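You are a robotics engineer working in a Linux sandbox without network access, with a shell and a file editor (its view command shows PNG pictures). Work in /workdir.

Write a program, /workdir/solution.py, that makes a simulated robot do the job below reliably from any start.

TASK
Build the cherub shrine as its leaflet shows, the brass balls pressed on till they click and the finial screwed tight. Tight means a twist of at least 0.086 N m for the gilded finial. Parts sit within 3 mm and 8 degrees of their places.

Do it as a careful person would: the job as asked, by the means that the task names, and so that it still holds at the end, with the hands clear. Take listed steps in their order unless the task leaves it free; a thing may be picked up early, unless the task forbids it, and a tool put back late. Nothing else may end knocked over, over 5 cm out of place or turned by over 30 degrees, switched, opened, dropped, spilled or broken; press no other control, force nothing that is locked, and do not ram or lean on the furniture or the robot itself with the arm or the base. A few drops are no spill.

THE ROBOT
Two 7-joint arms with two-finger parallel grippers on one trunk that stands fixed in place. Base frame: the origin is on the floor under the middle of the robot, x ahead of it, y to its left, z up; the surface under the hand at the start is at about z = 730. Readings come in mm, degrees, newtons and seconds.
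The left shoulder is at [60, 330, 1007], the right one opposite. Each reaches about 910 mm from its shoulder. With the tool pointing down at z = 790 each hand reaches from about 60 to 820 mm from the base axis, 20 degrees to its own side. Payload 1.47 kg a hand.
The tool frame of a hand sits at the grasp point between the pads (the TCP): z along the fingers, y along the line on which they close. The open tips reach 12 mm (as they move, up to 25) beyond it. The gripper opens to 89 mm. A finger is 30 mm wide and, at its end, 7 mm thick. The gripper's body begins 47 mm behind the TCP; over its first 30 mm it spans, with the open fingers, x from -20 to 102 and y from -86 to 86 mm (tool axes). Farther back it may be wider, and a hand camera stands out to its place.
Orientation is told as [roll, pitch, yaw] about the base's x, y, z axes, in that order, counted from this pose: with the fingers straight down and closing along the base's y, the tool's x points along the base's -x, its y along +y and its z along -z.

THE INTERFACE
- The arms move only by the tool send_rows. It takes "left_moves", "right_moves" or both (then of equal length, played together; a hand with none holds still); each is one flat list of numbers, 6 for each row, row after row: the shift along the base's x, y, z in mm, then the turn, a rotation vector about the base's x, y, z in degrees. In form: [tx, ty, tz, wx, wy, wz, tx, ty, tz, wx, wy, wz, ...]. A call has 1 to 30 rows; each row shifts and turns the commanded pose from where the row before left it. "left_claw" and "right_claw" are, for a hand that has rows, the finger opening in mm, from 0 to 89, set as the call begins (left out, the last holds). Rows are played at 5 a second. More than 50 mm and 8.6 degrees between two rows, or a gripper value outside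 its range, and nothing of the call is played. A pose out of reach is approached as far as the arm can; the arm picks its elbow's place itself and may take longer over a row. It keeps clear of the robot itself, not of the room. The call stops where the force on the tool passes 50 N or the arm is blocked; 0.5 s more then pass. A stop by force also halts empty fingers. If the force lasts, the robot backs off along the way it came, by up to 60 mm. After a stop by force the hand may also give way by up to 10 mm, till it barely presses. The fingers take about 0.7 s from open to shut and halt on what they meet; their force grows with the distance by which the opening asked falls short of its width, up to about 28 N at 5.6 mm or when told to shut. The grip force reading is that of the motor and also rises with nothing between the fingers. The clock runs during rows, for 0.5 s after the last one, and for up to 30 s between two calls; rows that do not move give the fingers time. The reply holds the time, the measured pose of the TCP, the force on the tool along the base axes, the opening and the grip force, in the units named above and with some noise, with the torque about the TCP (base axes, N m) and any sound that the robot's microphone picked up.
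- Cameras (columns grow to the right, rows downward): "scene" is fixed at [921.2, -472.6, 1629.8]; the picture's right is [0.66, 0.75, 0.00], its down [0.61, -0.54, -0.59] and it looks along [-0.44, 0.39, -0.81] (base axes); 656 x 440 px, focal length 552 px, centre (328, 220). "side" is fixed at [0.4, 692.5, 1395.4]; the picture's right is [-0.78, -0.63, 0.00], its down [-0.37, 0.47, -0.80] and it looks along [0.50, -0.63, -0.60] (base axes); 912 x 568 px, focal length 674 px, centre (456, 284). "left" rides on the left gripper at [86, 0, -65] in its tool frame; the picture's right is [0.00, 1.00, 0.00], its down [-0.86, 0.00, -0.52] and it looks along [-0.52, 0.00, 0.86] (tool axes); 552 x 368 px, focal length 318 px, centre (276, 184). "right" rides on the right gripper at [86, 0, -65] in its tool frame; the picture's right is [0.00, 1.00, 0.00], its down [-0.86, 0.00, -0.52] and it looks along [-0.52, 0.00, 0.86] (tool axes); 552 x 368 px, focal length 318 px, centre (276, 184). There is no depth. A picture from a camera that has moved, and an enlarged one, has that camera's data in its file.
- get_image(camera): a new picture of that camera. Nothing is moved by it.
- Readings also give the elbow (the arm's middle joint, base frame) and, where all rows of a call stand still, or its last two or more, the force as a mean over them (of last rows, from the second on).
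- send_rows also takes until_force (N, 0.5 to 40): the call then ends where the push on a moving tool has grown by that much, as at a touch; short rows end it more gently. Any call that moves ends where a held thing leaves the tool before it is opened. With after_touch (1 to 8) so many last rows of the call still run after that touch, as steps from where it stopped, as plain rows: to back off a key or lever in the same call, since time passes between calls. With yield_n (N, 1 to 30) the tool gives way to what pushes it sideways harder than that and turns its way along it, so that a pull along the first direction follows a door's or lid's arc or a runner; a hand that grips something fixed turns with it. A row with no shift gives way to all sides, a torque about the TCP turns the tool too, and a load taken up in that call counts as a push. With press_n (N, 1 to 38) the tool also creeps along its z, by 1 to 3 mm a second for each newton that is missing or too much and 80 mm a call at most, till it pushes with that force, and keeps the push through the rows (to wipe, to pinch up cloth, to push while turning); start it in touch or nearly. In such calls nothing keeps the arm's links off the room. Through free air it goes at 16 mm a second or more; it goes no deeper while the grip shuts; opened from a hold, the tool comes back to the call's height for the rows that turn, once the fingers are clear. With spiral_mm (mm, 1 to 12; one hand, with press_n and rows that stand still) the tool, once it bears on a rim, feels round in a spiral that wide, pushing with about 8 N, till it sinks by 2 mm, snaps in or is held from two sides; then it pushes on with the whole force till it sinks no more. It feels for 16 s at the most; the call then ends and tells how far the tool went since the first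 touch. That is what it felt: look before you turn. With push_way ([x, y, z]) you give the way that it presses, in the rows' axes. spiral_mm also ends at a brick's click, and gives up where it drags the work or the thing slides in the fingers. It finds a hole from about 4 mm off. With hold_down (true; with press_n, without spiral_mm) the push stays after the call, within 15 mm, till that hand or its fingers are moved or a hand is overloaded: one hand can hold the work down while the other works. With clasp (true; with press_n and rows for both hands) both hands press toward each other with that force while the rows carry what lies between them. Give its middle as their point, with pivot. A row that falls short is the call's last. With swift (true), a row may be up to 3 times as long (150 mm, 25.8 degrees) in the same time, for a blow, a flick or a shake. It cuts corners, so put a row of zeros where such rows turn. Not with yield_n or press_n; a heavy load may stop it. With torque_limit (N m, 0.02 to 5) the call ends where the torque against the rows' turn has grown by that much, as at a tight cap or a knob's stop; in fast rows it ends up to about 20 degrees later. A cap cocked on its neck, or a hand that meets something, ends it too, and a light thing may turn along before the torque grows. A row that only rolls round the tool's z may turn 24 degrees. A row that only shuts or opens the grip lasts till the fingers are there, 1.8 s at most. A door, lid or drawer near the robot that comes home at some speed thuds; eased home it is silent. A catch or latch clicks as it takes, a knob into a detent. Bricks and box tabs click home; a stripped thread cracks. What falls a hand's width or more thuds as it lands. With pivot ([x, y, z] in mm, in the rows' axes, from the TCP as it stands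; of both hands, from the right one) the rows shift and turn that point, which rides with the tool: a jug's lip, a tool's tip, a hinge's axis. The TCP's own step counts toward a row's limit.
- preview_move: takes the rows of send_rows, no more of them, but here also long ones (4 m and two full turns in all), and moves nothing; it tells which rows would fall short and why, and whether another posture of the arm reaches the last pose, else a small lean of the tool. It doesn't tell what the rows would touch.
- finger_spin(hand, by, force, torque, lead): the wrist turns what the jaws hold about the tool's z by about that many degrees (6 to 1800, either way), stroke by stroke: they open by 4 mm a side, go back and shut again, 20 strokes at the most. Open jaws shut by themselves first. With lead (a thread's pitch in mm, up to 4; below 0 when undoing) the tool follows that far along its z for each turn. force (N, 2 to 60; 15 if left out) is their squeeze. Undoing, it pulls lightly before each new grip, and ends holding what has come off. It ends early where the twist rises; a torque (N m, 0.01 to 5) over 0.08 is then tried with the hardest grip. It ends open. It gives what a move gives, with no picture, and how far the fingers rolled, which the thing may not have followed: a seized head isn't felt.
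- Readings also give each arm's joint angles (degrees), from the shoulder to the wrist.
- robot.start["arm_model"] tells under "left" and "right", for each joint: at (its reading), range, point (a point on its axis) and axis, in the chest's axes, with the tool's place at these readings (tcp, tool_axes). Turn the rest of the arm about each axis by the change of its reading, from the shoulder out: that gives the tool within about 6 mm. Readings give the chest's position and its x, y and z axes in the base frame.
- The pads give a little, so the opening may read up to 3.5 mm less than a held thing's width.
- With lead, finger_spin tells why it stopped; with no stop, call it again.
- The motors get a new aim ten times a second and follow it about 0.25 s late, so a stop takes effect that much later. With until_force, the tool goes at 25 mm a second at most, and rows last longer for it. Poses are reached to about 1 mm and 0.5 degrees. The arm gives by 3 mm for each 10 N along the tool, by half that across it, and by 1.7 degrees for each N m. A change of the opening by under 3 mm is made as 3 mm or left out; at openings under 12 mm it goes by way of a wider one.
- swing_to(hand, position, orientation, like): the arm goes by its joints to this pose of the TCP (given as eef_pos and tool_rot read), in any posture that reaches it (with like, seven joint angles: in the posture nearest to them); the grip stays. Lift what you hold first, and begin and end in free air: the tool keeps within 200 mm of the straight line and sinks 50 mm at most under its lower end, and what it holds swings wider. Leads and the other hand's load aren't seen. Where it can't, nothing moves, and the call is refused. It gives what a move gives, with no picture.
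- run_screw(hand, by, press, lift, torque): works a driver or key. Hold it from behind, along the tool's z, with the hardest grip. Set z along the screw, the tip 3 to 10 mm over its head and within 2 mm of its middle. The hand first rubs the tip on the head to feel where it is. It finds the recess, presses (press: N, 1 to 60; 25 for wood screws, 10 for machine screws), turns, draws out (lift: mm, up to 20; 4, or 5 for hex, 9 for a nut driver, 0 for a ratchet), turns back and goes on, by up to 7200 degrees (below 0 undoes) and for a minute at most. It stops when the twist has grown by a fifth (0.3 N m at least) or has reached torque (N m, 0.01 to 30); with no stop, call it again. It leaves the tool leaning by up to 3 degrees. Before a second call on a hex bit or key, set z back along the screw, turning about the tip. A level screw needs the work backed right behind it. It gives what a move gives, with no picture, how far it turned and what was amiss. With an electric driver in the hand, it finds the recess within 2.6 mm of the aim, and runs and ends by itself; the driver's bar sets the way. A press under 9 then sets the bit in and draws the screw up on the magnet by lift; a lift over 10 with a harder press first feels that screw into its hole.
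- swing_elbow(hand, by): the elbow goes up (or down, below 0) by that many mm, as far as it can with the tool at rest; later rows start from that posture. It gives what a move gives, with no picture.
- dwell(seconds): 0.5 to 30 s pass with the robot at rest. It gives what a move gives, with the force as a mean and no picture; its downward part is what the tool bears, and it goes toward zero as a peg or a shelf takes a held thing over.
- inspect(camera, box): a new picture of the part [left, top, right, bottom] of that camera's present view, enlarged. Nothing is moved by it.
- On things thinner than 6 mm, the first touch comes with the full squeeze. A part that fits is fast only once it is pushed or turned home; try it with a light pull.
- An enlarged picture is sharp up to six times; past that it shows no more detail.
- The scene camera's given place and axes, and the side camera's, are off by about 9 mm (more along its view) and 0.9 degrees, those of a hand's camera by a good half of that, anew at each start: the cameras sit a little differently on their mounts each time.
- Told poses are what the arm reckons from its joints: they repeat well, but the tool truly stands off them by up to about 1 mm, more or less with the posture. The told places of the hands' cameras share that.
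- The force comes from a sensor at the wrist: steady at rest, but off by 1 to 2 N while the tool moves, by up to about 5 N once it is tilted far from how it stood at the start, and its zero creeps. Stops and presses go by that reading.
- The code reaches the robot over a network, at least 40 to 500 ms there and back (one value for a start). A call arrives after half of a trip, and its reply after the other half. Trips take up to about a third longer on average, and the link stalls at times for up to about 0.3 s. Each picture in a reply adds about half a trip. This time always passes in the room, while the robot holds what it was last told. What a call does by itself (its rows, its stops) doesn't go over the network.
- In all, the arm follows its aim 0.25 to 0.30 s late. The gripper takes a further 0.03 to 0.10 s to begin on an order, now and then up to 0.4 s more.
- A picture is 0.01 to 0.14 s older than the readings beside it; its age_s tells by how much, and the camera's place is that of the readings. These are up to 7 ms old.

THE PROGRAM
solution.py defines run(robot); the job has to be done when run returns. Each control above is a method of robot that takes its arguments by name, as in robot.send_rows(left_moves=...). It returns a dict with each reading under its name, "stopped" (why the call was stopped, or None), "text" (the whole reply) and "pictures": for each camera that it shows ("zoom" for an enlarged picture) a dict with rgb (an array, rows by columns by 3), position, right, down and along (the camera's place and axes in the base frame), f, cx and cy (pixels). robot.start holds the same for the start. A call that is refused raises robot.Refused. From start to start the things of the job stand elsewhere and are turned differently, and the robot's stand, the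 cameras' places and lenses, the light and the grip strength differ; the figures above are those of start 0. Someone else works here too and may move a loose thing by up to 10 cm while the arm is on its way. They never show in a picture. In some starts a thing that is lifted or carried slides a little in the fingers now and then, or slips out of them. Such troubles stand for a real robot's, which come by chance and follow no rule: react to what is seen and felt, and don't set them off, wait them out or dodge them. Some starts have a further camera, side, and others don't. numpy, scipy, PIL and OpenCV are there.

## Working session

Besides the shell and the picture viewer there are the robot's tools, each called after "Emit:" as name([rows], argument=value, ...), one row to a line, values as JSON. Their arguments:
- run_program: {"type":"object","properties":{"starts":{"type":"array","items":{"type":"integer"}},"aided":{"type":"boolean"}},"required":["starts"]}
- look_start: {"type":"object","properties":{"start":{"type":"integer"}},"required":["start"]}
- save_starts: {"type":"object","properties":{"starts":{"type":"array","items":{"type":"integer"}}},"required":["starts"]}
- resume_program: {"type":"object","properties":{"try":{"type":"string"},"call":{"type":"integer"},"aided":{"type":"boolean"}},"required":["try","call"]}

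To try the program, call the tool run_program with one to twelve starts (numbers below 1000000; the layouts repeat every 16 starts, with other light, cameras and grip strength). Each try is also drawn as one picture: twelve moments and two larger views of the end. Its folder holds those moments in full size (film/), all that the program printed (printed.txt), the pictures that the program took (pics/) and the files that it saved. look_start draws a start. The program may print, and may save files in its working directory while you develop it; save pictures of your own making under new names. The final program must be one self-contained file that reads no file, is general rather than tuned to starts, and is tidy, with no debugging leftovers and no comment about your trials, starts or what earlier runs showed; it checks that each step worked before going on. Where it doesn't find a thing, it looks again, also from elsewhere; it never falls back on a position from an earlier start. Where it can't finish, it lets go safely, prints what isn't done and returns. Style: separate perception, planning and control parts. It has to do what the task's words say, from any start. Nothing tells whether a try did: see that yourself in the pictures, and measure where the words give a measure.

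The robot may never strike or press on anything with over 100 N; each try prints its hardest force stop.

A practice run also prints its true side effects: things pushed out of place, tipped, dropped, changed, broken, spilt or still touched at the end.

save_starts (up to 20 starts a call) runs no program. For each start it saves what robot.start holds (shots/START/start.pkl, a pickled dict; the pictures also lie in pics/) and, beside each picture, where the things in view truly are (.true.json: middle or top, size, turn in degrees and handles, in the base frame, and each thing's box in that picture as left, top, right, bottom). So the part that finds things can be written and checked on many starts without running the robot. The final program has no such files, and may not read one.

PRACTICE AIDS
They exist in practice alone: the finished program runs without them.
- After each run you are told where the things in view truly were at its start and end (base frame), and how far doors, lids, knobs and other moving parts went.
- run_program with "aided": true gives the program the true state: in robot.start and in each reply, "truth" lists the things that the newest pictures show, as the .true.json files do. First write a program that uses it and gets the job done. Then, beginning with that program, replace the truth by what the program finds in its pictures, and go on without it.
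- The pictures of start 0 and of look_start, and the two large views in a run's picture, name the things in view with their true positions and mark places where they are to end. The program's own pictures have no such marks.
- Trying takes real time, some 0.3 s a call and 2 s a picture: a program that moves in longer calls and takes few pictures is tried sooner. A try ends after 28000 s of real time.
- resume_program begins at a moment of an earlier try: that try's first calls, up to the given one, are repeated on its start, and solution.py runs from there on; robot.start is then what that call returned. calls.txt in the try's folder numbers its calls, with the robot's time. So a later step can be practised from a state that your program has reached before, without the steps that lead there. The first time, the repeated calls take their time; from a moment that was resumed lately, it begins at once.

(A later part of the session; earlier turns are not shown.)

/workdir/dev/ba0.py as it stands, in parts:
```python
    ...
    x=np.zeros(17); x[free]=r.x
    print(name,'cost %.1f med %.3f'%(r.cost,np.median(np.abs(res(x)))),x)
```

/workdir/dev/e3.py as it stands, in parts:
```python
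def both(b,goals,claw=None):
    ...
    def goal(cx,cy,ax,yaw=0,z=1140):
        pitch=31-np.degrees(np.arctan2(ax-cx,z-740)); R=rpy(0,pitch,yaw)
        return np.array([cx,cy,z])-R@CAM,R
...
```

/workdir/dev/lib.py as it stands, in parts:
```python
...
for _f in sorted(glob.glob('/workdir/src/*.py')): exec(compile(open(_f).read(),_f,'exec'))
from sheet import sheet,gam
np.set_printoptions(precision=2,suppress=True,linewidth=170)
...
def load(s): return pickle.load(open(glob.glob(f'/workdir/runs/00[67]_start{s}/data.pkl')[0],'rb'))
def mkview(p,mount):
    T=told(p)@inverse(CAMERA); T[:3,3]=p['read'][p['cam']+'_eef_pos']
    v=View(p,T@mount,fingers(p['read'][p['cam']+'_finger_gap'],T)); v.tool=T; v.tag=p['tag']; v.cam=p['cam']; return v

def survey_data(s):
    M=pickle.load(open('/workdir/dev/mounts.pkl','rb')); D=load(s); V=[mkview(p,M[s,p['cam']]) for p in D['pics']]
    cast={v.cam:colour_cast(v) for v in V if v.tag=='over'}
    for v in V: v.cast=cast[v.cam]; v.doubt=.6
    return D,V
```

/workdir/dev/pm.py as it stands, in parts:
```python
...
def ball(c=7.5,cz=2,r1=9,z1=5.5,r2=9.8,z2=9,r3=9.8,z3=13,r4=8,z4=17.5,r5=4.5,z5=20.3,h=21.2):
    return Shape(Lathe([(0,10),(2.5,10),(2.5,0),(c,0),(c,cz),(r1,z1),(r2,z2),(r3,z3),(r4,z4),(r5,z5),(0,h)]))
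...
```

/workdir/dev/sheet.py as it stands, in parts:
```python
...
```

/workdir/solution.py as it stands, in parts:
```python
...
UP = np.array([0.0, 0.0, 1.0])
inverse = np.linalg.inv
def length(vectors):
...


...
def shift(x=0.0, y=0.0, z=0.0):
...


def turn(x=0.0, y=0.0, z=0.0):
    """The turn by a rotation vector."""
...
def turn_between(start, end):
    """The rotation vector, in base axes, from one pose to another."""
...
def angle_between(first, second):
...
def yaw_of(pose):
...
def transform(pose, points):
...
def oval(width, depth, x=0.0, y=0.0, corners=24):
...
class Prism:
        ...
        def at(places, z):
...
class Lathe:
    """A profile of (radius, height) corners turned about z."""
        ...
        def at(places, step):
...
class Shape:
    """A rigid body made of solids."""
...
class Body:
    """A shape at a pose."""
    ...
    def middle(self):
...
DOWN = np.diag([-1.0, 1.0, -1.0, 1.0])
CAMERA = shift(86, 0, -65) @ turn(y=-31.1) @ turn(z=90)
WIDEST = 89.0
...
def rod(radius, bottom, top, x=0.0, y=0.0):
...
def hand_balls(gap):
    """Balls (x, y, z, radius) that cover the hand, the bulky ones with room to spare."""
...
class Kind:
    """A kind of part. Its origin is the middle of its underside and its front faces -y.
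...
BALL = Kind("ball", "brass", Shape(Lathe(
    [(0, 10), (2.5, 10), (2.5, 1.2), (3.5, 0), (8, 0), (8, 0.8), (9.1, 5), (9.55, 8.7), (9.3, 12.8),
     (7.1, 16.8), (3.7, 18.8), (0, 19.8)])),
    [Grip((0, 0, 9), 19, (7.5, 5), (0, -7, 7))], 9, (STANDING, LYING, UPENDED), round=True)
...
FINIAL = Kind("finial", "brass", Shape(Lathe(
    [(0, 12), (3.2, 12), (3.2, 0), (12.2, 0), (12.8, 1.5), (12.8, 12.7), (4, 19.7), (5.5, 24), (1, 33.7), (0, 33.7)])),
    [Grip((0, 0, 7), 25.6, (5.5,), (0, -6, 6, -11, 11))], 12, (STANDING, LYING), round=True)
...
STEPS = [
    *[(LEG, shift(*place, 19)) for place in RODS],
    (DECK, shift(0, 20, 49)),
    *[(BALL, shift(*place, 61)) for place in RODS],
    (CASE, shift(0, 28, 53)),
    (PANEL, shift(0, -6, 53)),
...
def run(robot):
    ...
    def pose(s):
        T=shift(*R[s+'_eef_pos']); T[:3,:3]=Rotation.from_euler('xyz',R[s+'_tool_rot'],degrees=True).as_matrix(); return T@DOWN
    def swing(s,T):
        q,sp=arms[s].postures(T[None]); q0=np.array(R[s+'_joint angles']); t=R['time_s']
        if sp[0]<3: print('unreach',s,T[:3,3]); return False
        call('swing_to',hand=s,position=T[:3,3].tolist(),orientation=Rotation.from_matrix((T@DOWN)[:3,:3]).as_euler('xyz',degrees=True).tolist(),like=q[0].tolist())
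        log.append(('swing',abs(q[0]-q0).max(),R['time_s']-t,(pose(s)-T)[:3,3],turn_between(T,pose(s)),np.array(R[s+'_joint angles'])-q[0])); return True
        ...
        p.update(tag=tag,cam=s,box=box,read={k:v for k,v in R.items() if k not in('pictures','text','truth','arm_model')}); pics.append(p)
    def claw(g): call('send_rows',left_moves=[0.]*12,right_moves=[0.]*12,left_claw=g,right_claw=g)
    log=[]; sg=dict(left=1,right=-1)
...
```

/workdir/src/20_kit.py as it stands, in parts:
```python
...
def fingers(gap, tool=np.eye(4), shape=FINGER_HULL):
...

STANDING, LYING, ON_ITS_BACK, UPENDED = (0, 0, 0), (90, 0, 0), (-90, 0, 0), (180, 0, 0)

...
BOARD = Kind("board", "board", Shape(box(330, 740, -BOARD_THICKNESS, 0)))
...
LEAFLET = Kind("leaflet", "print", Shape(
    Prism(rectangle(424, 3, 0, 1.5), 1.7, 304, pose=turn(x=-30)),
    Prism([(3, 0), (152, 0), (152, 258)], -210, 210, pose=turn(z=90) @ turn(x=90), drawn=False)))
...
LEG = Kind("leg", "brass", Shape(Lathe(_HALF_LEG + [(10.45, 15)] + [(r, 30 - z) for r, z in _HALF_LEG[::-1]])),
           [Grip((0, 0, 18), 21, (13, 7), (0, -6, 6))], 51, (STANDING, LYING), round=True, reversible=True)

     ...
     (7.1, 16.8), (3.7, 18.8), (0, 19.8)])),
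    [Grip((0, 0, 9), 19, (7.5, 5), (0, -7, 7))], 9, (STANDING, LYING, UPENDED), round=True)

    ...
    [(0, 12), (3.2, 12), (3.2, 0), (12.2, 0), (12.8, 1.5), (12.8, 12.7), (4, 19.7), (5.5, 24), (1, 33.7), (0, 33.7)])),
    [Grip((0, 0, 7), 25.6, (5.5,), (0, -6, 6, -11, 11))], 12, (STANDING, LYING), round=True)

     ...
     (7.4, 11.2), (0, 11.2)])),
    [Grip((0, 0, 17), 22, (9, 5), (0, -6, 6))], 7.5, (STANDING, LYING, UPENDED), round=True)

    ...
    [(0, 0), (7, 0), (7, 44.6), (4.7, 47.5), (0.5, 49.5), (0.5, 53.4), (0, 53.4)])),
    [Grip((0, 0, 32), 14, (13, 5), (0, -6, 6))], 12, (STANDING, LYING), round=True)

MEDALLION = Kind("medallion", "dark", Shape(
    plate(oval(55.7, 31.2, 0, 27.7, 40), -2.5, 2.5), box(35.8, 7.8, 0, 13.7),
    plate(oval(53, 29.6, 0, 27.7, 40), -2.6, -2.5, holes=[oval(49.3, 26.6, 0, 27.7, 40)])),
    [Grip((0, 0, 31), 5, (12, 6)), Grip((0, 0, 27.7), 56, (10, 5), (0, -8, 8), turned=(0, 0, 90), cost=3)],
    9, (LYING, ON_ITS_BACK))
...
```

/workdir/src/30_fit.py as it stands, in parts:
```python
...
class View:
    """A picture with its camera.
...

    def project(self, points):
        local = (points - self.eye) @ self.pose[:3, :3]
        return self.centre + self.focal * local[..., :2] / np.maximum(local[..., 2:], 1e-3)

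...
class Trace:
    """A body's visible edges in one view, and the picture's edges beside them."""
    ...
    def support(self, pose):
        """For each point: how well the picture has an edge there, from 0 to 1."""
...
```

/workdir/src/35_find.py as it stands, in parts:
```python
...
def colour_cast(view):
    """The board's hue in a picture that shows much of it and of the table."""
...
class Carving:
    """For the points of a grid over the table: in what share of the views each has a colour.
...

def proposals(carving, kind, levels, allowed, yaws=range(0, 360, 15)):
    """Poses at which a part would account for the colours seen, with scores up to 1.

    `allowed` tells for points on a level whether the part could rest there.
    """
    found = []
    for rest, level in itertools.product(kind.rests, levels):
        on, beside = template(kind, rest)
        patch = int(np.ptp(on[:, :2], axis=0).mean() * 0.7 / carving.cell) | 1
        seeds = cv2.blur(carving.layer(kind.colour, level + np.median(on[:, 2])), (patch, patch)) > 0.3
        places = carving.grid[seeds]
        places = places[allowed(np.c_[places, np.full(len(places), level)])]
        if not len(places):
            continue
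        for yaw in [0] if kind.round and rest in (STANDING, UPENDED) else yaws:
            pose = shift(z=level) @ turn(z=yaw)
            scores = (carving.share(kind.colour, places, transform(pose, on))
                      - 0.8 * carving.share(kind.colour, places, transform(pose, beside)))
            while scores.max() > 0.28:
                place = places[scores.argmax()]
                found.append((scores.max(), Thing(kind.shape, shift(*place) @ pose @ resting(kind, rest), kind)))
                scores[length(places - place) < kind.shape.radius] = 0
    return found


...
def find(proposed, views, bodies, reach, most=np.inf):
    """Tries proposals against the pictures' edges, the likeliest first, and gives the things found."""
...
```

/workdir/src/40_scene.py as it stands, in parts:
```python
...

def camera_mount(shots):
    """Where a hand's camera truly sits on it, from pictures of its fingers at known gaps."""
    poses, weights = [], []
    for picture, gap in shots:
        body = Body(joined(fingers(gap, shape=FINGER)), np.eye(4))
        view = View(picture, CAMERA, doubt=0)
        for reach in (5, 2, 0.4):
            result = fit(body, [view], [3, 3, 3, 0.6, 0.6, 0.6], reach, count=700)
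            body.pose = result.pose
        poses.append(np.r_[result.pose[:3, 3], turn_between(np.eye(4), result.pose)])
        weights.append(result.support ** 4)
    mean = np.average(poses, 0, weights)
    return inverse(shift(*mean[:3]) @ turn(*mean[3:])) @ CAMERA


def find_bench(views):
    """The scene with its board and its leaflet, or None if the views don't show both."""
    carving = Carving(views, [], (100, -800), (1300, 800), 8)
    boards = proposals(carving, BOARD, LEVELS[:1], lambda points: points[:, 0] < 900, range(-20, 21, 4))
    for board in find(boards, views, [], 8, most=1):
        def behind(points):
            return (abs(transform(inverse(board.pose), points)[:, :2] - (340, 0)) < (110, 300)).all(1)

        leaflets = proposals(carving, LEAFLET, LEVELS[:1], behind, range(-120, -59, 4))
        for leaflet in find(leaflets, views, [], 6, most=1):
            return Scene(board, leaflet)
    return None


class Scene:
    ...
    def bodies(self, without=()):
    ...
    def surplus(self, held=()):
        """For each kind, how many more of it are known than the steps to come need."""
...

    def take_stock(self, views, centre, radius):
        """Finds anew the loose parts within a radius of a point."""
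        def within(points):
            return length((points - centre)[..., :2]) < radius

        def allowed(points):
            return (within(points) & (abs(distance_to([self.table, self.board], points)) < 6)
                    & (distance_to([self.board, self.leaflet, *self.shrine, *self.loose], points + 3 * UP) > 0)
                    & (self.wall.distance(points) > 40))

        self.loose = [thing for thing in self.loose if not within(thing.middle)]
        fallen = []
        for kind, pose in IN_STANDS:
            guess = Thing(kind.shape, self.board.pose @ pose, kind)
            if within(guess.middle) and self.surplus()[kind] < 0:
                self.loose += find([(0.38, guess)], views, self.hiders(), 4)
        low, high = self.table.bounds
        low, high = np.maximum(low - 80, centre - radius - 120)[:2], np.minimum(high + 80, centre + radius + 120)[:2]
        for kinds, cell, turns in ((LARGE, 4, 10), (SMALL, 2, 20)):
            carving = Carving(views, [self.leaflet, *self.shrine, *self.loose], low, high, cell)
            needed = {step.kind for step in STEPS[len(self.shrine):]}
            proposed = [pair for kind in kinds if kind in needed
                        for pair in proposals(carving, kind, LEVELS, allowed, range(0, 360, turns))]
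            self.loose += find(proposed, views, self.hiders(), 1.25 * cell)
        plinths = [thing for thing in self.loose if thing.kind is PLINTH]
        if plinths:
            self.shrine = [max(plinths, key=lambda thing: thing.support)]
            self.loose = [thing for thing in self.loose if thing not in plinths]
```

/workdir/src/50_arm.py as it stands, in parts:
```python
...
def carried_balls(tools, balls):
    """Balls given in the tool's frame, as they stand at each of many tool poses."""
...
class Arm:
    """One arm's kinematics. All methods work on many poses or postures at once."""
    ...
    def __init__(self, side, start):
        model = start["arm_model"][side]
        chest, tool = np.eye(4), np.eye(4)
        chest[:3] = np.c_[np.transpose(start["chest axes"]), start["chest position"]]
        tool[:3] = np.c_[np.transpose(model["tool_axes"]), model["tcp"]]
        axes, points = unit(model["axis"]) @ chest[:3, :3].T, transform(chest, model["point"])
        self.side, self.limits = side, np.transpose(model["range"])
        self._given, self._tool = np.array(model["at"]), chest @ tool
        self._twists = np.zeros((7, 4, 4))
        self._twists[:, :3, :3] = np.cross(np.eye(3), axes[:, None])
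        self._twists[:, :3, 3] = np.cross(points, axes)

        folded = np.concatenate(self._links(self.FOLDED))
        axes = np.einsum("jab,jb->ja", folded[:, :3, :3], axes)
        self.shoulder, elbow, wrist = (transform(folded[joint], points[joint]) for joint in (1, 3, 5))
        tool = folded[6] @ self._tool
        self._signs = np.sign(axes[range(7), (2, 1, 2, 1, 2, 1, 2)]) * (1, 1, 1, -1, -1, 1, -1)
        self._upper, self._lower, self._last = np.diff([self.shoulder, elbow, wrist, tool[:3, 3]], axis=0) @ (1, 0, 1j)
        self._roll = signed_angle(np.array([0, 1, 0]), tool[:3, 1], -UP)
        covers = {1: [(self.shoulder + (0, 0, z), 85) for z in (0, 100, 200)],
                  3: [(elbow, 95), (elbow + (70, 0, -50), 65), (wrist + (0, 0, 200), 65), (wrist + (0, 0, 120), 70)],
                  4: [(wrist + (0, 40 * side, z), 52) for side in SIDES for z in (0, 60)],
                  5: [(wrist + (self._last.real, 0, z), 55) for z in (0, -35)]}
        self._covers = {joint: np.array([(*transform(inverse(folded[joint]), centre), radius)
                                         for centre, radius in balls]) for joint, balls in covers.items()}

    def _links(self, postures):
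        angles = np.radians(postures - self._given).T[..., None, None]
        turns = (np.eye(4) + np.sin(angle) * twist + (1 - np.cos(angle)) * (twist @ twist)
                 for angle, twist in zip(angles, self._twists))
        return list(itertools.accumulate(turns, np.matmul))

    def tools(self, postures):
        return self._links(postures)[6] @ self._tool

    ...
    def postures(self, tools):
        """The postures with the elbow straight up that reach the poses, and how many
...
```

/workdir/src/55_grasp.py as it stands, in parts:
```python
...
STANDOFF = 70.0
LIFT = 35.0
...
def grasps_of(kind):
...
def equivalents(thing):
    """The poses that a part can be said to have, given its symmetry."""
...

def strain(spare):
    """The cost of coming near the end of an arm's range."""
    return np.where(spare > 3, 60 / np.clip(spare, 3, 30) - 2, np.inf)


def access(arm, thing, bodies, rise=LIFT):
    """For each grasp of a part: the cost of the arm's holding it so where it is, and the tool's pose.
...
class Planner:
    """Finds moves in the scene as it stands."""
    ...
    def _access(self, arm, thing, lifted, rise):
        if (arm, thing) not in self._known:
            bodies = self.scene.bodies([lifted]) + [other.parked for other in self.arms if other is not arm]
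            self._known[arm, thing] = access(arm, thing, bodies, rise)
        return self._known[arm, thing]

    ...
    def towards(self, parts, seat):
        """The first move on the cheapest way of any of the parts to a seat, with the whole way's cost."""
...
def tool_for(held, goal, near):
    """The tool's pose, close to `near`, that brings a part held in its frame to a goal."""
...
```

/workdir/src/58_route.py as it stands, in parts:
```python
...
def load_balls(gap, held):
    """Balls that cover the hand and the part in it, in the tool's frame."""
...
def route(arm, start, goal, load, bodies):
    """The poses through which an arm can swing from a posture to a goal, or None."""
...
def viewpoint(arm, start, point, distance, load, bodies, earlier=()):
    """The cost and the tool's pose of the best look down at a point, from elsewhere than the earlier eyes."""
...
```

```bash
cd /workdir; python3 - <<'E'
p='src/50_arm.py'; s=open(p).read()
s=s.replace("for z in (0, 100, 200)],","for z in (100, 200)],")
s=s.replace('''for centre, radius in balls]) for joint, balls in covers.items()}
''','''for centre, radius in balls]) for joint, balls in covers.items()}

        self.outward = np.sign(self.shoulder[1])
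        self.rest = shift(285, 425 * self.outward, 1130) @ turn(z=180) @ DOWN
        self.column = Body(Shape(rod(80, -400, -105)), shift(*self.shoulder))
        hand = carried_balls(self.rest[None], np.array([(0, 0, -10, 65), (30, 0, -110, 100)]))[0]
        balls = np.r_[self.balls(self.postures(self.rest[None])[0])[0], hand]
        half_circle = oval(2, 2)[np.r_[-6:7]]
        self.parked = Body(Shape(*[Lathe(ball[3] * half_circle, shift(*ball[:3]), sides=8) for ball in balls]), np.eye(4))
''')
open(p,'w').write(s)
p='src/55_grasp.py'; s=open(p).read()
s=s.replace('''            bodies = self.scene.bodies([lifted]) + [other.parked for other in self.arms if other is not arm]
            self._known[arm, thing] = access(arm, thing, bodies, rise)
''','''            self._known[arm, thing] = access(arm, thing, self.scene.bodies([lifted]) + robot_bodies(arm, self.arms), rise)
''')
s=s.replace('''def strain(''','''def robot_bodies(arm, arms):
    """What of the robot is in an arm's way while the other arm rests."""
    return [each.column for each in arms] + [each.parked for each in arms if each is not arm]


def strain(''')
open(p,'w').write(s)
E
cat > src/70_hand.py <<'E'
# ---------------------------------------------------------------------------
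# Control: one hand's moves, grip and camera
# ---------------------------------------------------------------------------


class Setback(Exception):
    """Something didn't go as planned."""


class Link:
    """The robot's controls and its newest readings."""

    def __init__(self, robot):
        self.robot, self.readings = robot, dict(robot.start)

    def call(self, control, **arguments):
        try:
            reply = getattr(self.robot, control)(**arguments)
        except self.robot.Refused as refusal:
            raise Setback(f"{control} was refused: {refusal}") from refusal
        self.readings.update(reply)
        return reply


class Hand:
    """A gripper with its camera. `held` is the part in it, in the tool's frame."""

    def __init__(self, link, side):
        self.link, self.side, self.arm = link, side, Arm(side, link.readings)
        self.lens = link.readings["pictures"][side]
        self.mount, self.cast, self.held = CAMERA, (0, 0), None

    def reading(self, name):
        return np.array(self.link.readings[f"{self.side}_{name}"], float)

    @property
    def tool(self):
        roll, pitch, yaw = self.reading("tool_rot")
        return shift(*self.reading("eef_pos")) @ turn(z=yaw) @ turn(y=pitch) @ turn(x=roll) @ DOWN

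    @property
    def gap(self):
        return float(self.reading("finger_gap"))

    @property
    def part(self):
        """The part in the hand, where it is now."""
        return self.held.at(self.tool @ self.held.pose)

    def play(self, rows, claw=None, **options):
        options[f"{self.side}_moves"] = np.ravel(rows).round(3).tolist()
        if claw is not None:
            options[f"{self.side}_claw"] = float(claw)
        return self.link.call("send_rows", **options)

    def set_gap(self, opening):
        if abs(opening - self.gap) > 2:
            self.play(np.zeros((2, 6)), opening)

    def way_to(self, goal):
        return np.r_[(goal - self.tool)[:3, 3], turn_between(self.tool, goal)]

    def slide(self, goal, pace=15.0, **options):
        """Goes straight to a pose, by `pace` mm a row."""
        way = self.way_to(goal)
        count = min(int(max(length(way[:3]) / pace, length(way[3:]) / 5)) + 1, 30)
        return self.play([way / count] * count, **options)

    def swing(self, goal):
        angles = Rotation.from_matrix((goal @ DOWN)[:3, :3]).as_euler("xyz", degrees=True)
        reply = self.link.call("swing_to", hand=self.side, position=goal[:3, 3].tolist(), orientation=angles.tolist(),
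                               like=self.arm.postures(goal[None])[0][0].tolist())
        if length(self.way_to(goal)) > 8:
            raise Setback(f"the {self.side} arm fell short: {reply['stopped']}")

    def settle(self):
        self.link.call("dwell", seconds=0.5)

    def picture(self, box=None):
        if box is None:
            return self.link.call("get_image", camera=self.side)["pictures"][self.side]
        return self.link.call("inspect", camera=self.side, box=[float(edge) for edge in box])["pictures"]["zoom"]

    def view(self, box=None):
        picture, tool = self.picture(box), self.tool
        axes = np.column_stack([picture[axis] for axis in ("right", "down", "along")])
        tool[:3, :3] = Rotation.from_matrix(axes @ CAMERA[:3, :3].T).as_matrix()
        hiders = fingers(self.gap, tool) + ([self.part] if self.held else [])
        return View(picture, tool @ self.mount, hiders, cast=self.cast)

    def box_around(self, points, margin):
        """The part of the camera's view, shaped like the whole, that shows points with a margin in pixels."""
        pixels = View(self.lens, self.tool @ self.mount).project(points)
        whole = np.array(self.lens["rgb"].shape[1::-1])
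        low, high = np.clip([pixels.min(0) - margin, pixels.max(0) + margin], 0, whole)
        size = whole * np.clip(((high - low) / whole).max(), 1 / 5, 1)
        corner = np.clip((low + high - size) / 2, 0, whole - size)
        return np.r_[corner, corner + size]
E
cat > src/80_job.py <<'E'
# ---------------------------------------------------------------------------
# Control: looking, taking, seating, and the job as a whole
# ---------------------------------------------------------------------------

QUARTERS = [(left, top, left + 288, top + 192) for top in (0, 176) for left in (0, 264)]


class Builder:
    def __init__(self, robot):
        self.link = Link(robot)
        self.hands = {hand.arm: hand for hand in (Hand(self.link, "left"), Hand(self.link, "right"))}
        self.scene = None

    def obstacles(self, hand):
        return self.scene.bodies() + robot_bodies(hand.arm, self.hands)

    def travel(self, hand, goal):
        poses = route(hand.arm, hand.reading("joint angles"), goal, load_balls(hand.gap, hand.held), self.obstacles(hand))
        if poses is None:
            raise Setback(f"the {hand.side} arm has no clear way")
        for pose in poses:
            hand.swing(pose)

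    def park(self, hand):
        if length(hand.way_to(hand.arm.rest)) > 10:
            self.travel(hand, hand.arm.rest)

    def go(self, hand, goal):
        for other in self.hands.values():
            if other is not hand:
                self.park(other)
        self.travel(hand, goal)
        hand.settle()

    def get_ready(self):
        views = []
        for hand in self.hands.values():
            hand.swing(shift(400, 170 * hand.arm.outward, 1180) @ DOWN @ turn(y=-40))
            shots = []
            for gap, box in ((60, (96, 128, 456, 368)), (25, (141, 188, 411, 368))):
                hand.set_gap(gap)
                shots.append((hand.picture(box), hand.gap))
            hand.mount = camera_mount(shots)
        for hand in self.hands.values():
            hand.slide(shift(330, 170 * hand.arm.outward, 1180) @ DOWN, claw=15)
            hand.settle()
            views.append(hand.view())
            hand.cast = views[-1].cast = colour_cast(views[-1])
        self.scene = find_bench(views)

    def look_at(self, point, distance, earlier=(), boxes=(None,)):
        options = {hand: viewpoint(arm, hand.reading("joint angles"), point, distance, hand_balls(WIDEST),
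                                   self.obstacles(hand), earlier) for arm, hand in self.hands.items() if not hand.held}
        hand = min(options, key=lambda hand: options[hand][0])
        self.go(hand, options[hand][1])
        return [hand.view(box) for box in boxes]

    def survey(self):
        views = []
        for x, y in [(-110, 120), (-110, 360), (130, 360), (110, 120), (110, -120), (110, -330), (-110, -330), (-110, -120)]:
            views += self.look_at(transform(self.scene.board.pose, (x, y, 0)), 400, boxes=QUARTERS)
        for view in views:
            view.doubt = 0.6
        self.scene.take_stock(views, self.scene.board.middle, 800)

    def search(self, thing, radius):
        views = []
        for _ in range(3):
            views += self.look_at(thing.middle, 200 + 0.4 * radius + thing.shape.radius, [view.eye for view in views])
        self.scene.take_stock(views, thing.middle, radius)

    def pick(self, move):
        hand, thing, scene = self.hands[move.arm], move.thing, self.scene
        self.go(hand, move.pick @ shift(z=-STANDOFF))
        hand.set_gap(move.grasp.opening)
        view = hand.view(hand.box_around(thing.corners, 25))
        seen, result = recognise([thing], [view], scene.hiders([thing]), 2)
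        if seen.support < 0.3:
            self.search(thing, 130)
            raise Setback(f"the {thing.kind.name} isn't where it was")
        tool = min(equivalents(seen) @ move.grasp.tool, key=lambda tool: length(turn_between(tool, move.pick)))
        hand.slide(tool @ shift(z=-0.7 * STANDOFF))
        hand.slide(tool, 4, until_force=6)
        if length(hand.way_to(tool)[:3]) > 3:
            hand.slide(hand.tool @ shift(z=-STANDOFF))
            raise Setback(f"the fingers met something above the {thing.kind.name}")
        hand.set_gap(0)
        if not -4 < hand.gap - move.grasp.width < 2.5:
            hand.set_gap(move.grasp.opening)
            hand.slide(hand.tool @ shift(z=-STANDOFF))
            raise Setback(f"the fingers missed the {thing.kind.name}")
        off = (inverse(hand.tool) @ tool)[:3, 3] * (1, 0, 1)
        hand.held = seen.at(shift(*off) @ inverse(tool) @ seen.pose)
        scene.loose.remove(thing)
        hand.slide(shift(z=LIFT) @ hand.tool, 8)

    def check_hold(self, hand, view):
        own = copy.copy(view)
        own.pose, own.hiders, own.doubt = hand.mount, fingers(hand.gap), 0
        result = fit(hand.held, [own], [1.0, 0.4, 0.5, 0.7, 1.5, 0.7], 1.2)
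        if result.support < 0.25:
            raise Setback(f"the {hand.held.kind.name} has slipped")
        hand.held = hand.held.at(result.pose)

    def check_shrine(self, views, host, reach):
        scene = self.scene
        thing = scene.shrine[host]
        result = fit(thing, views, [reach, reach, 0.4, 0, 0, reach / 2], reach, scene.hiders([thing]), count=500)
        if result.support < 0.3:
            raise Setback("the shrine isn't where it was")
        moved = result.pose @ inverse(thing.pose)
        scene.shrine[host:] = [part.at(moved @ part.pose) for part in scene.shrine[host:]]

    def lower(self, hand, tool, force=4):
        """Lowers the hand to a pose, slowly where it begins and ends, and stops at a touch."""
        way = hand.way_to(tool)
        total = length(way[:3])
        sizes = np.minimum(1 + np.maximum(np.minimum(np.arange(30), np.arange(30)[::-1]) - 4, 0), 4)
        count = int(min(total, 10 + (total - 10) / 3)) + 1
        sizes = np.r_[sizes[:count // 2], sizes[30 - (count - count // 2):]]
        return hand.play(np.outer(sizes / sizes.sum(), way), until_force=force)

    def let_go(self, hand, move):
        part = hand.part
        hand.set_gap(move.grasp.opening)
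        hand.held = None
        hand.slide(hand.tool @ shift(z=-STANDOFF), 10)
        return part

    def set_down(self, move):
        hand = self.hands[move.arm]
        self.go(hand, shift(z=LIFT) @ move.place)
        self.check_hold(hand, hand.view(hand.box_around(hand.part.corners, 15)))
        self.lower(hand, shift(z=-0.7) @ tool_for(hand.held, move.goal, move.place))
        part = self.let_go(hand, move)
        self.scene.loose.append(move.goal.at(shift(*(part.middle - move.goal.middle)[:2]) @ move.goal.pose))

    def aim(self, move, step):
        hand, scene, kind = self.hands[move.arm], self.scene, step.kind
        self.go(hand, shift(z=kind.engagement + LIFT) @ move.place)
        wide = hand.view()
        self.check_shrine([wide], 0, 3)
        if step.host:
            self.check_shrine([wide], step.host, 2)
        self.check_hold(hand, wide)
        hand.slide(shift(z=kind.engagement + 12) @ tool_for(hand.held, scene.seat(step), move.place), 8)
        hand.settle()
        mouth = scene.seat(step).corners
        mouth = mouth[mouth[:, 2] < mouth[:, 2].min() + 2] + kind.engagement * UP
        close = hand.view(hand.box_around(np.r_[hand.part.corners, mouth], 25))
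        self.check_hold(hand, close)
        self.check_shrine([wide, close], step.host, 1)
        hand.slide(shift(z=kind.engagement + 3) @ tool_for(hand.held, scene.seat(step), move.place), 3)

    def insert(self, move, step):
        hand, scene, kind = self.hands[move.arm], self.scene, step.kind
        home = tool_for(hand.held, scene.seat(step), move.place)
        self.lower(hand, shift(z=hand.way_to(home)[2] - 1.5) @ hand.tool)
        print("  lowered", kind.name, hand.way_to(home).round(2))
        if hand.way_to(home)[2] < -2.5:
            hand.play(np.zeros((5, 6)), press_n=30 if kind is BALL else 8, spiral_mm=3, push_way=[0, 0, -1])
            print("  spiral", kind.name, hand.way_to(home).round(2))
        if kind is FINIAL:
            self.link.call("finger_spin", hand=hand.side, by=1800, torque=0.12, lead=1)
            print("  spun", kind.name, hand.way_to(home).round(2))
        part = self.let_go(hand, move)
        scene.shrine.append(scene.seat(step))

    def do(self, step):
        scene = self.scene
        parts = [thing for thing in scene.loose if thing.kind is step.kind]
        seat = scene.seat(step)
        move = Planner(scene, list(self.hands)).towards(parts, seat)
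        if np.isinf(move.cost):
            raise Setback(f"no way to take the {step.kind.name}")
        self.pick(move)
        if move.goal is seat:
            self.aim(move, step)
            self.insert(move, step)
        else:
            self.set_down(move)

    def build(self):
        while len(self.scene.shrine) < len(STEPS):
            self.do(STEPS[len(self.scene.shrine)])
        for hand in self.hands.values():
            self.park(hand)


def run(robot):
    builder = Builder(robot)
    builder.get_ready()
    builder.survey()
    builder.build()
E
cat > dev/harness.py <<'E'

# ======================= development harness (not part of the final program) =======================
import pickle, time, os, traceback, functools, io
np.set_printoptions(precision=2, suppress=True, linewidth=200)
def _vec(T): return np.r_[T[:3,3], turn_between(np.eye(4), T)]
class _P(pickle.Pickler):
    def persistent_id(self, o):
        if isinstance(o, _Proxy): return 'ROBOT'
        return _IDS.get(id(o))
class _U(pickle.Unpickler):
    def persistent_load(self, k): return _H.get('robot') if k == 'ROBOT' else eval(k, globals())
def _dump(o, f):
    with open(f, 'wb') as h: _P(h).dump(o)
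def _load(f): return _U(open(f, 'rb')).load()
_H = dict(n=0, k=0)
_IDS = {}
for _n, _o in list(globals().items()):
    if isinstance(_o, (Kind, Shape)) or isinstance(_o, type) and _o.__module__ == Kind.__module__: _IDS[id(_o)] = _n
    if isinstance(_o, Kind): _IDS[id(_o.shape)] = _n + '.shape'
for _n, _o in enumerate(STEPS): _IDS[id(_o)] = f'STEPS[{_n}]'
def _log(*a):
    with open('log.txt', 'a') as f: _print(*a, file=f)
import builtins; _print = builtins.print
def print(*a):
    _log('>>', *a)
    if not str(a[0]).startswith(' '): _print(_H['n'], *a)
class _Proxy:
    def __init__(s, r): s.r = r; s.start = r.start; s.Refused = r.Refused
    def __getattr__(s, name):
        def f(**k):
            side = k.get('hand') or k.get('camera') or ('left' if 'left_moves' in k else 'right' if 'right_moves' in k else _H.get('side', 'left')); _H['side'] = side
            d = {a.replace(side + '_', ''): (f"{len(v)//6}x{np.reshape(v, (-1, 6)).sum(0).round(1).tolist()}" if a.endswith('moves') else np.round(v, 1).tolist() if not isinstance(v, (str, bool)) else v) for a, v in k.items() if a not in ('like', 'hand', 'camera')}
            _H['n'] += 1
            try: r = getattr(s.r, name)(**k)
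            except s.Refused as e: _log(_H['n'], name, d, 'REFUSED', e); raise
            if side + '_eef_pos' in r:
                extra = ' '.join(l for l in r['text'].split('\n') if not l.startswith(('time_s', 'left_', 'right_', 'chest')))
                g = lambda n: str(r.get(side + '_' + n)).replace(', ', ' ')
                _log(_H['n'], 't%.0f' % r['time_s'], side[0], name, '' if name in ('dwell', 'swing_to') else str(d).replace("'", '').replace(', ', ' '), '->', g('eef_pos'), g('tool_rot'), 'F' + g('force'), 'g' + g('finger_gap'), extra)
                _H['t'] = r['time_s']
            else: _log(_H['n'], side[0], name, d)
            if r.get('truth'): _H['truth'] = r['truth']
            return r
        return f
def _draw(view, body, hiders, size=(400, 300)):
    im = (255 * (view.rgb / 255.) ** .7).astype(np.uint8)
    uv = view.project(body.corners); lo, hi = np.clip([uv.min(0), uv.max(0)], 0, im.shape[1::-1])
    k = min(np.array(size) / (hi - lo + 30)); o = np.array(size) / 2 - k * (lo + hi) / 2
    im = cv2.warpAffine(im, np.c_[k * np.eye(2), o], size, flags=cv2.INTER_CUBIC)
    t = Trace(body, view, hiders, 500); t.search(body.pose, .25)
    for u, q in zip(np.round(view.project(t.origins) * k + o).astype(int), t.support(body.pose)):
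        if 0 <= u[0] < size[0] and 0 <= u[1] < size[1]: im[u[1], u[0]] = (0, 90, 255) if q > .4 else (255, 0, 0)
    return im
def _note(tag, body, result, views, hiders, args):
    _H['k'] += 1; os.makedirs('fits', exist_ok=True); name = f"fits/{_H['n']:04d}_{_H['k']:03d}_{tag}_{body.kind.name.split()[-1]}"
    d = np.r_[transform(result.pose, body.shape.middle) - body.middle, turn_between(body.pose, result.pose)]
    _log('  FIT', name[5:], 'sup %.2f ext %.0f' % (result.support, result.extent), 'moved', d.round(2))
    if views: cv2.imwrite(name + '.png', _draw(views[-1], Body(body.shape, result.pose), hiders)[..., ::-1])
    _dump(args, name + '.pkl')
_fit, _recognise = fit, recognise
import sys as _sys
def fit(body, views, slack, reach, hiders=(), **k):
    r = _fit(body, views, slack, reach, hiders, **k); who = _sys._getframe(1).f_code.co_name
    if 'robot' in _H and who not in ('fitted', 'camera_mount', '<genexpr>', '<listcomp>', '<lambda>'): _note(who, body, r, views, hiders, (body, views, slack, reach, hiders))
    return r
def recognise(guesses, views, hiders, reach):
    t, r = _recognise(guesses, views, hiders, reach); who = _sys._getframe(1).f_code.co_name
    if 'robot' in _H and who != 'find': _note(who, guesses[0], r, views, hiders, (guesses, views, hiders, reach))
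    return t, r
def _wrap(cls, name, before=None, after=None):
    f = getattr(cls, name)
    @functools.wraps(f)
    def g(*a, **k):
        if 'robot' not in _H: return f(*a, **k)
        if before: before(*a, **k)
        t = time.process_time(); r = f(*a, **k)
        if after: after(r, time.process_time() - t, *a, **k)
        return r
    setattr(cls, name, g)
def _ck(tag):
    def f(*a, **k):
        os.makedirs('ck', exist_ok=True); _dump(a, f"ck/{_H['n']:04d}_{tag}.pkl"); _log('CK', _H['n'], tag, *[x.kind.name for x in a if isinstance(x, Step)])
    return f
def _desc(t): return f"{t.kind.name} {t.middle.round().astype(int).tolist()} up{t.pose[2,2]:.1f} s{t.support:.2f}"
for _n in ('do', 'aim', 'insert'): _wrap(Builder, _n, _ck(_n))
_wrap(Scene, 'take_stock', _ck('stock'), lambda r, t, s, v, c, rad: _log('STOCK %.1fs' % t, {k.name: n for k, n in s.surplus().items() if n}, '; '.join(_desc(x) for x in s.shrine[:1] + s.loose if length((x.middle - c)[:2]) < rad)))
_wrap(Builder, 'pick', lambda b, m: _log('MOVE', m.arm.side, _desc(m.thing), '->', m.goal.middle.round(), 'cost %.1f' % m.cost, 'w', m.grasp.width, 'lean', angle_between(m.pick[:3, 2], -UP).round(), angle_between(m.place[:3, 2], -UP).round()))
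_run = run
def run(robot):
    _H['robot'] = robot = _Proxy(robot); t0 = time.time()
    try: (_resume if '_resume' in globals() else _run)(robot)
    except Exception: _print(_H['n'], traceback.format_exc()[-700:]); _log(traceback.format_exc())
    _print('calls', _H['n'], 'robot s', _H.get('t'), 'real %.0f cpu %.0f' % (time.time() - t0, time.process_time()))
E
cat > dev/mk.sh <<'E'
#!/bin/bash
# mk.sh [final | extra.py ...]
cd /workdir
python3 - "$@" <<'P'
import glob,sys
s='\n\n'.join(open(f).read().strip('\n')+'\n' for f in sorted(glob.glob('src/*.py')))
if sys.argv[1:]!=['final']: s+=''.join(open(f).read() for f in ['dev/harness.py']+sys.argv[1:])
open('solution.py','w').write(s); compile(s,'solution.py','exec')
P
E
chmod +x dev/mk.sh; dev/mk.sh; head -12 runs/007_start17/calls.txt | cut -c1-200; ls runs/007_start17
cd dev; python3 - <<'E'
s=open('lib.py').read()
s=s.replace("from sheet import","exec(compile(open('/workdir/dev/harness.py').read(),'harness','exec')); print=_print; ld=_load; dump=_dump; desc=_desc; ovl=_draw\nfrom sheet import")
open('lib.py','w').write(s)
E
cat > t_stock.py <<'E'
from lib import *
SS=[int(a) for a in sys.argv[1:]] or range(16,32)
for s in SS:
    D,V=survey_data(s); t0=time.time()
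    sc=find_bench([v for v in V if v.tag=='over'])
    sc.take_stock([v for v in V if v.tag[:2]=='sv'],sc.board.middle,800)
    print(s,'%.0f'%(time.time()-t0),(inverse(sc.board.pose)@sc.leaflet.pose)[:3,3],'%.1f'%yaw_of(sc.leaflet.pose),{k.name:n for k,n in sc.surplus().items() if n})
    dump(sc,f'/workdir/dev/sc{s}.pkl')
E
python3 t_stock.py 16 17 18 19 20 21 22 23 > /tmp/o1 2>&1 & python3 t_stock.py 24 25 26 27 28 29 30 31 > /tmp/o2 2>&1; wait; cat /tmp/o1 /tmp/o2
```

```text
1 1.6 s swing_to
2 3.3 s swing_to
3 5.0 s send_rows
4 5.2 s inspect
5 5.7 s inspect
6 7.5 s send_rows
7 7.8 s inspect
8 8.2 s inspect
9 10.3 s send_rows
10 11.6 s send_rows
11 11.8 s get_image
12 12.3 s get_image
calls.txt
data.pkl
film
film.png
pics
printed.txt
solution.py
Traceback (most recent call last):
  File "/workdir/dev/t_stock.py", line 6, in <module>
    sc.take_stock([v for v in V if v.tag[:2]=='sv'],sc.board.middle,800)
    ^^^^^^^^^^^^^
AttributeError: 'NoneType' object has no attribute 'take_stock'
Traceback (most recent call last):
  File "/workdir/dev/t_stock.py", line 6, in <module>
    sc.take_stock([v for v in V if v.tag[:2]=='sv'],sc.board.middle,800)
    ^^^^^^^^^^^^^
AttributeError: 'NoneType' object has no attribute 'take_stock'
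```

```bash
cd /workdir/dev; cat > /tmp/x.py <<'E'
from lib import *
for s in range(16,32):
    D,V=survey_data(s); views=[v for v in V if v.tag=='over']
    c=Carving(views, [], (100, -800), (1300, 800), 8)
    B=find(proposals(c, BOARD, LEVELS[:1], lambda points: points[:, 0] < 900, range(-20, 21, 4)),views,[],8,1); board=B[0]
    views+=[v for v in V if v.tag=='fing60']
    P=proposals(c, LEAFLET, LEVELS[:1], lambda p:(abs(transform(inverse(board.pose), p)[:, :2] - (300, 0)) < (110, 300)).all(1), range(-120, -59, 4))
    P.sort(key=lambda p:-p[0])
    if not P: print(s,'none'); continue
    t,r=recognise([p[1] for p in P[:6]],views,[],6)
    print(s,board.middle,'%.2f'%P[0][0],(inverse(board.pose)@t.pose)[:3,3],'%.1f'%yaw_of(t.pose),'%.2f %.0f %.0f'%(r.support,r.extent,t.shape.radius))
E
python3 - < /tmp/x.py
```

```text
16 [485.94 -48.1  735.78] 0.37 [238.81  13.64 -11.23] -97.5 0.94 2258 260
17 [491.53  49.76 735.86] 0.38 [236.91  -0.6  -10.84] -86.6 0.96 2180 260
18 [ 441.17 -100.6   735.92] 0.41 [233.57 -16.38 -10.95] -90.0 0.94 2483 260
19 [540.98  50.   736.39] 0.40 [217.     1.12 -11.01] -89.7 0.95 2235 260
20 [640.1   -0.52 736.16] 0.35 [222.18 -10.25 -11.14] -93.1 0.95 2205 260
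21 [538.53  49.8  736.1 ] 0.33 [190.8    0.07 -11.39] -90.0 0.87 2354 260
22 [490.36 -47.11 735.48] 0.39 [221.02  56.04 -11.44] -89.4 0.92 2051 260
23 [441.11 -50.02 735.87] 0.39 [205.76 -10.98 -11.05] -85.7 0.94 2324 260
24 [435.98  98.94 735.48] 0.44 [232.03  68.   -11.66] -84.8 0.92 2435 260
25 [440.01  99.8  735.63] 0.41 [239.47 -30.44 -10.96] -85.0 0.95 2366 260
26 [491.18   1.13 735.85] 0.40 [190.25   0.59 -11.11] -90.2 0.94 2038 260
27 [439.32 100.76 735.51] 0.40 [226.18   2.57 -11.42] -86.2 0.94 2538 260
28 [491.93 101.02 736.18] 0.44 [241.11   0.37 -10.57] -102.8 0.94 2367 260
29 [491.7   51.3  735.96] 0.37 [195.69 -27.91 -10.91] -90.1 0.92 2107 260
30 [490.8   49.43 735.68] 0.47 [233.93  -1.68 -11.17] -95.7 0.95 2191 260
31 [539.12 -48.59 735.88] 0.42 [229.71 -30.86 -11.86] -82.0 0.95 2333 260
```

```bash
cd /workdir; cat > dev/ed.py <<'E'
def sub(p,*pairs):
    p='/workdir/'+p; s=open(p).read()
    for a,b in zip(pairs[::2],pairs[1::2]):
        assert s.count(a)==1,(p,s.count(a),a)
        s=s.replace(a,b)
    open(p,'w').write(s)
def between(p,a,b,new):
    p='/workdir/'+p; s=open(p).read(); assert s.count(a)==1,(p,s.count(a),a); i=s.index(a); j=s.index(b,i+1) if b else len(s)
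    open(p,'w').write(s[:i]+new+s[j:])
E
cd dev; python3 - <<'E'
from ed import *
sub('src/30_fit.py','''    def project(self''','''    def from_tool(self, mount, hiders=()):
        """The same picture, told in the frame of the tool that carries the camera."""
        view = copy.copy(self)
        view.pose, view.hiders, view.doubt = mount, list(hiders), 0
        return view

    def project(self''')
sub('src/40_scene.py','for picture, gap in shots:','for view, gap in shots:','        view = View(picture, CAMERA, doubt=0)\n','','fit(body, [view], [3','fit(body, [view.from_tool(CAMERA)], [3',
 '''def find_bench(views):
    """The scene with its board and its leaflet, or None if the views don't show both."""
    carving = Carving(views,''','''def find_bench(down, ahead):
    """The scene with its board and its leaflet, from views down and ahead; None if they don't show both."""
    carving = Carving(down,''','find(boards, views,','find(boards, down,','find(leaflets, views,','find(leaflets, down + ahead,','(340, 0)','(300, 0)','behind, range(-120, -59, 4))','behind, range(-120, -59, 4), least=0.15)')
sub('src/35_find.py','yaws=range(0, 360, 15)):','yaws, least=0.28):','scores.max() > 0.28','scores.max() > least')
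between('src/80_job.py','    def get_ready','    def look_at','''    def get_ready(self):
        ahead, down = [], []
        for hand in self.hands.values():
            hand.swing(shift(400, 170 * hand.arm.outward, 1180) @ DOWN @ turn(y=-40))
        for hand in self.hands.values():
            shots = []
            for gap, box in ((60, (96, 128, 456, 368)), (25, (141, 188, 411, 368))):
                hand.set_gap(gap)
                shots.append((hand.view(box), hand.gap))
            hand.mount = camera_mount(shots)
            ahead.append(hand.view())
        for hand in self.hands.values():
            hand.slide(shift(330, 170 * hand.arm.outward, 1180) @ DOWN, claw=15)
            hand.settle()
            down.append(hand.view())
            hand.cast = down[-1].cast = colour_cast(down[-1])
        self.scene = find_bench(down, ahead)

''')
sub('dev/t_stock.py',"if v.tag=='over'])","if v.tag=='over'],[v for v in V if v.tag=='fing60'])")
E
python3 t_stock.py 16 17 18 19 20 21 22 23 > /tmp/o1 2>&1 & python3 t_stock.py 24 25 26 27 28 29 30 31 > /tmp/o2 2>&1; wait; cat /tmp/o1 /tmp/o2
cat > t_plan.py <<'E'
from lib import *
for s in map(int,sys.argv[1:]):
    sc=ld(f'/workdir/dev/sc{s}.pkl'); st=load(s)['start']; arms=[Arm(x,st) for x in('left','right')]; t0=time.time(); out=[]
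    q={a:a.postures(a.rest[None])[0][0] for a in arms}
    for k,n in sc.surplus().items():
        for t in sorted([t for t in sc.loose if t.kind is k],key=lambda t:t.support)[:max(n,0)]: sc.loose.remove(t)
    def go(a,T,gap,held):
        r=route(a,q[a],T,load_balls(gap,held),sc.bodies()+robot_bodies(a,arms)); q[a]=a.postures(T[None])[0][0]
        return 'X' if r is None else str(len(r))
    while len(sc.shrine)<len(STEPS):
        step=STEPS[len(sc.shrine)]; seat=sc.seat(step); parts=[t for t in sc.loose if t.kind is step.kind]; nm=step.kind.name.split()[-1][:4]
        if not parts: out.append(nm+':none'); sc.shrine.append(seat); continue
        m=Planner(sc,arms).towards(parts,seat)
        if np.isinf(m.cost): out.append(f'{nm}:INF({desc(m.thing)})'); sc.loose.remove(m.thing); sc.shrine.append(seat); continue
        a=m.arm; o=[x for x in arms if x is not a][0]; r=go(o,o.rest,40,None).replace('1','')
        r+='/'+go(a,m.pick@shift(z=-STANDOFF),m.grasp.opening,None); sc.loose.remove(m.thing); q[a]=a.postures((shift(z=LIFT)@m.pick)[None])[0][0]
        r+=go(a,shift(z=LIFT+(m.goal is seat)*seat.kind.engagement)@m.place,m.grasp.width,m.thing.at(inverse(m.pick)@m.thing.pose)); q[a]=a.postures((m.place@shift(z=-STANDOFF))[None])[0][0]
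        (sc.shrine if m.goal is seat else sc.loose).append(m.goal)
        if m.cost>float(os.environ.get('C',15)) or 'X' in r: out.append(f"{nm}{'' if m.goal is seat else '*'}:{a.side[0]}{m.cost:.0f} w{m.grasp.width:.0f} {angle_between(m.pick[:3,2],-UP):.0f}>{angle_between(m.place[:3,2],-UP):.0f} {r}")
    print(s,'%.0fs'%(time.time()-t0),' | '.join(out),flush=True)
E
C=-1 timeout 500 python3 t_plan.py 16
```

```text
16 17 [238.77  14.25 -10.95] -97.5 {}
17 15 [236.79  -1.39 -11.  ] -86.5 {'candle': -1}
18 21 [233.57 -15.68 -11.09] -90.0 {}
19 29 [216.9    0.05 -11.18] -89.7 {'ball': 1, 'cup': 1, 'candle': 2, 'medallion': -1}
20 15 [222.18 -10.24 -11.12] -93.1 {}
21 17 [190.81  -0.86 -11.32] -90.0 {}
Traceback (most recent call last):
  File "/workdir/dev/t_stock.py", line 6, in <module>
    sc.take_stock([v for v in V if v.tag[:2]=='sv'],sc.board.middle,800)
    ^^^^^^^^^^^^^
AttributeError: 'NoneType' object has no attribute 'take_stock'
24 25 [232.2   67.24 -11.78] -84.8 {}
25 20 [239.54 -31.3  -10.81] -84.9 {'ball': 1, 'finial': -1}
Traceback (most recent call last):
  File "/workdir/dev/t_stock.py", line 6, in <module>
    sc.take_stock([v for v in V if v.tag[:2]=='sv'],sc.board.middle,800)
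    ^^^^^^^^^^^^^
AttributeError: 'NoneType' object has no attribute 'take_stock'
16 7s leg:r0 w21 0>0 /11 | leg:l1 w21 0>0 /12 | leg:l2 w21 0>0 /22 | leg:INF(leg [288, 326, 740] up-0.0 s0.42) | deck:r11 w84 10>10 /22 | ball:l0 w19 0>0 /22 | ball:r1 w19 0>0 /12 | ball:r3 w19 0>0 /22 | ball:INF(ball [434, -439, 740] up-0.1 s0.58) | case:l0 w50 0>0 /12 | pane:r0 w3 0>0 /12 | wing:r0 w6 5>0 /12 | wing:r1 w6 1>0 /22 | cog:l0 w16 0>0 /12 | fini:INF(finial [336, 57, 755] up-0.1 s0.40) | cup:l4 w22 10>10 /22 | cup:r4 w22 10>10 2/11 | cand:l3 w14 0>0 /21 | cand:r2 w14 0>0 2/12 | meda:INF(medallion [531, -338, 764] up1.0 s0.74)
```

```bash
cd /workdir/dev; python3 - <<'E'
from ed import *
sub('src/20_kit.py','21, (13, 7), (0, -6, 6))','21, (13, 6), ASIDES)','19, (7.5, 5), (0, -7, 7))','19, (7.5, 5.5), ASIDES)','25.6, (5.5,), (0, -6, 6, -11, 11))','25.6, (5.5,), ASIDES)','22, (9, 5), (0, -6, 6))','22, (9, 5), ASIDES)','14, (13, 5), (0, -6, 6))','14, (13, 4), ASIDES)',
'STANDING, LYING, ON_ITS_BACK, UPENDED =','ASIDES = (0, -6, 6, -10.5, 10.5)\nSTANDING, LYING, ON_ITS_BACK, UPENDED =')
E
cat > /tmp/x.py <<'E'
from lib import *
import lib
r0=lib.recognise
def rr(g,v,h,re):
    t,r=r0(g,v,h,re); print(desc(t),r.extent,len(v),len(g)); return t,r
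lib.recognise=rr
for s in (22,26):
    D,V=survey_data(s); find_bench([v for v in V if v.tag=='over'],[v for v in V if v.tag=='fing60'])
sc=ld('sc16.pkl'); st=load(16)['start']; arms=[Arm(x,st) for x in('left','right')]
med=[t for t in sc.loose if t.kind is MEDALLION][0]; sc.loose=[]
for s in STEPS[1:-1]: sc.shrine.append(sc.seat(s))
G=grasps_of(MEDALLION); print(len(G),yaw_of(sc.shrine[0].pose))
for a in arms:
  for t in (med,sc.seat(STEPS[-1])):
    c,T=access(a,t,sc.bodies()); print(a.side,sorted({(g.width,tuple(g.tool[:3,2].round(1).tolist()),round(float(g.tool[2,0]),1)) for g,x in zip(G,c) if np.isfinite(x)}))
E
python3 - < /tmp/x.py
```

```text
board [490, -47, 735] up1.0 s0.69 4337.691786850015 2 2
leaflet [790, 7, 862] up1.0 s0.89 1108.968107799224 2 6
leaflet [738, -217, 862] up1.0 s0.13 1780.6512695969495 3 5
leaflet [764, 264, 862] up1.0 s0.22 2161.2424473438605 3 7
leaflet [882, -316, 862] up1.0 s0.07 1790.7700836395456 3 1
board [491, 1, 736] up1.0 s0.78 4246.926568719098 2 1
leaflet [759, 2, 862] up1.0 s0.93 1158.2807990888089 2 10
leaflet [714, -246, 862] up1.0 s0.23 1693.4365622139312 2 6
leaflet [746, 256, 862] up1.0 s0.34 2119.005553626513 3 9
leaflet [895, -228, 862] up1.0 s0.08 2079.1696050391274 3 1
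272 -27.038956610977028
left [(5, (0.5, 0.0, -0.9), -0.5), (5, (0.5, -0.0, -0.9), 0.5), (5, (0.7, -0.0, -0.7), 0.7), (56, (0.0, 0.9, -0.5), 0.9)]
left [(56, (0.0, 0.2, -1.0), -0.2), (56, (0.0, 0.3, -0.9), -0.3), (56, (0.0, 0.5, -0.9), -0.5), (56, (0.0, 0.7, -0.7), -0.7), (56, (0.0, 0.7, -0.7), 0.7)]
right [(5, (-0.9, 0.0, -0.5), 0.9), (5, (-0.7, 0.0, -0.7), -0.7), (5, (-0.7, 0.0, -0.7), 0.7), (5, (-0.5, 0.0, -0.9), -0.5), (5, (-0.5, 0.0, -0.9), 0.5), (5, (-0.3, 0.0, -0.9), -0.3), (5, (-0.3, 0.0, -0.9), 0.3), (5, (-0.2, 0.0, -1.0), -0.2), (5, (-0.2, 0.0, -1.0), 0.2), (5, (0.0, 0.0, -1.0), 0.0), (5, (0.2, 0.0, -1.0), -0.2), (5, (0.2, -0.0, -1.0), 0.2), (5, (0.3, 0.0, -0.9), -0.3), (5, (0.3, -0.0, -0.9), 0.3), (5, (0.5, 0.0, -0.9), -0.5), (5, (0.5, -0.0, -0.9), 0.5), (5, (0.7, -0.0, -0.7), 0.7), (56, (-0.0, -0.7, -0.7), -0.7), (56, (-0.0, -0.5, -0.9), -0.5), (56, (-0.0, -0.3, -0.9), -0.3), (56, (-0.0, -0.2, -1.0), -0.2), (56, (0.0, 0.0, -1.0), 0.0), (56, (0.0, 0.2, -1.0), 0.2)]
right [(56, (0.0, 0.2, -1.0), -0.2), (56, (0.0, 0.3, -0.9), -0.3), (56, (0.0, 0.5, -0.9), -0.5), (56, (0.0, 0.7, -0.7), -0.7), (56, (0.0, 0.7, -0.7), 0.7), (56, (0.0, 0.9, -0.5), 0.9)]
```

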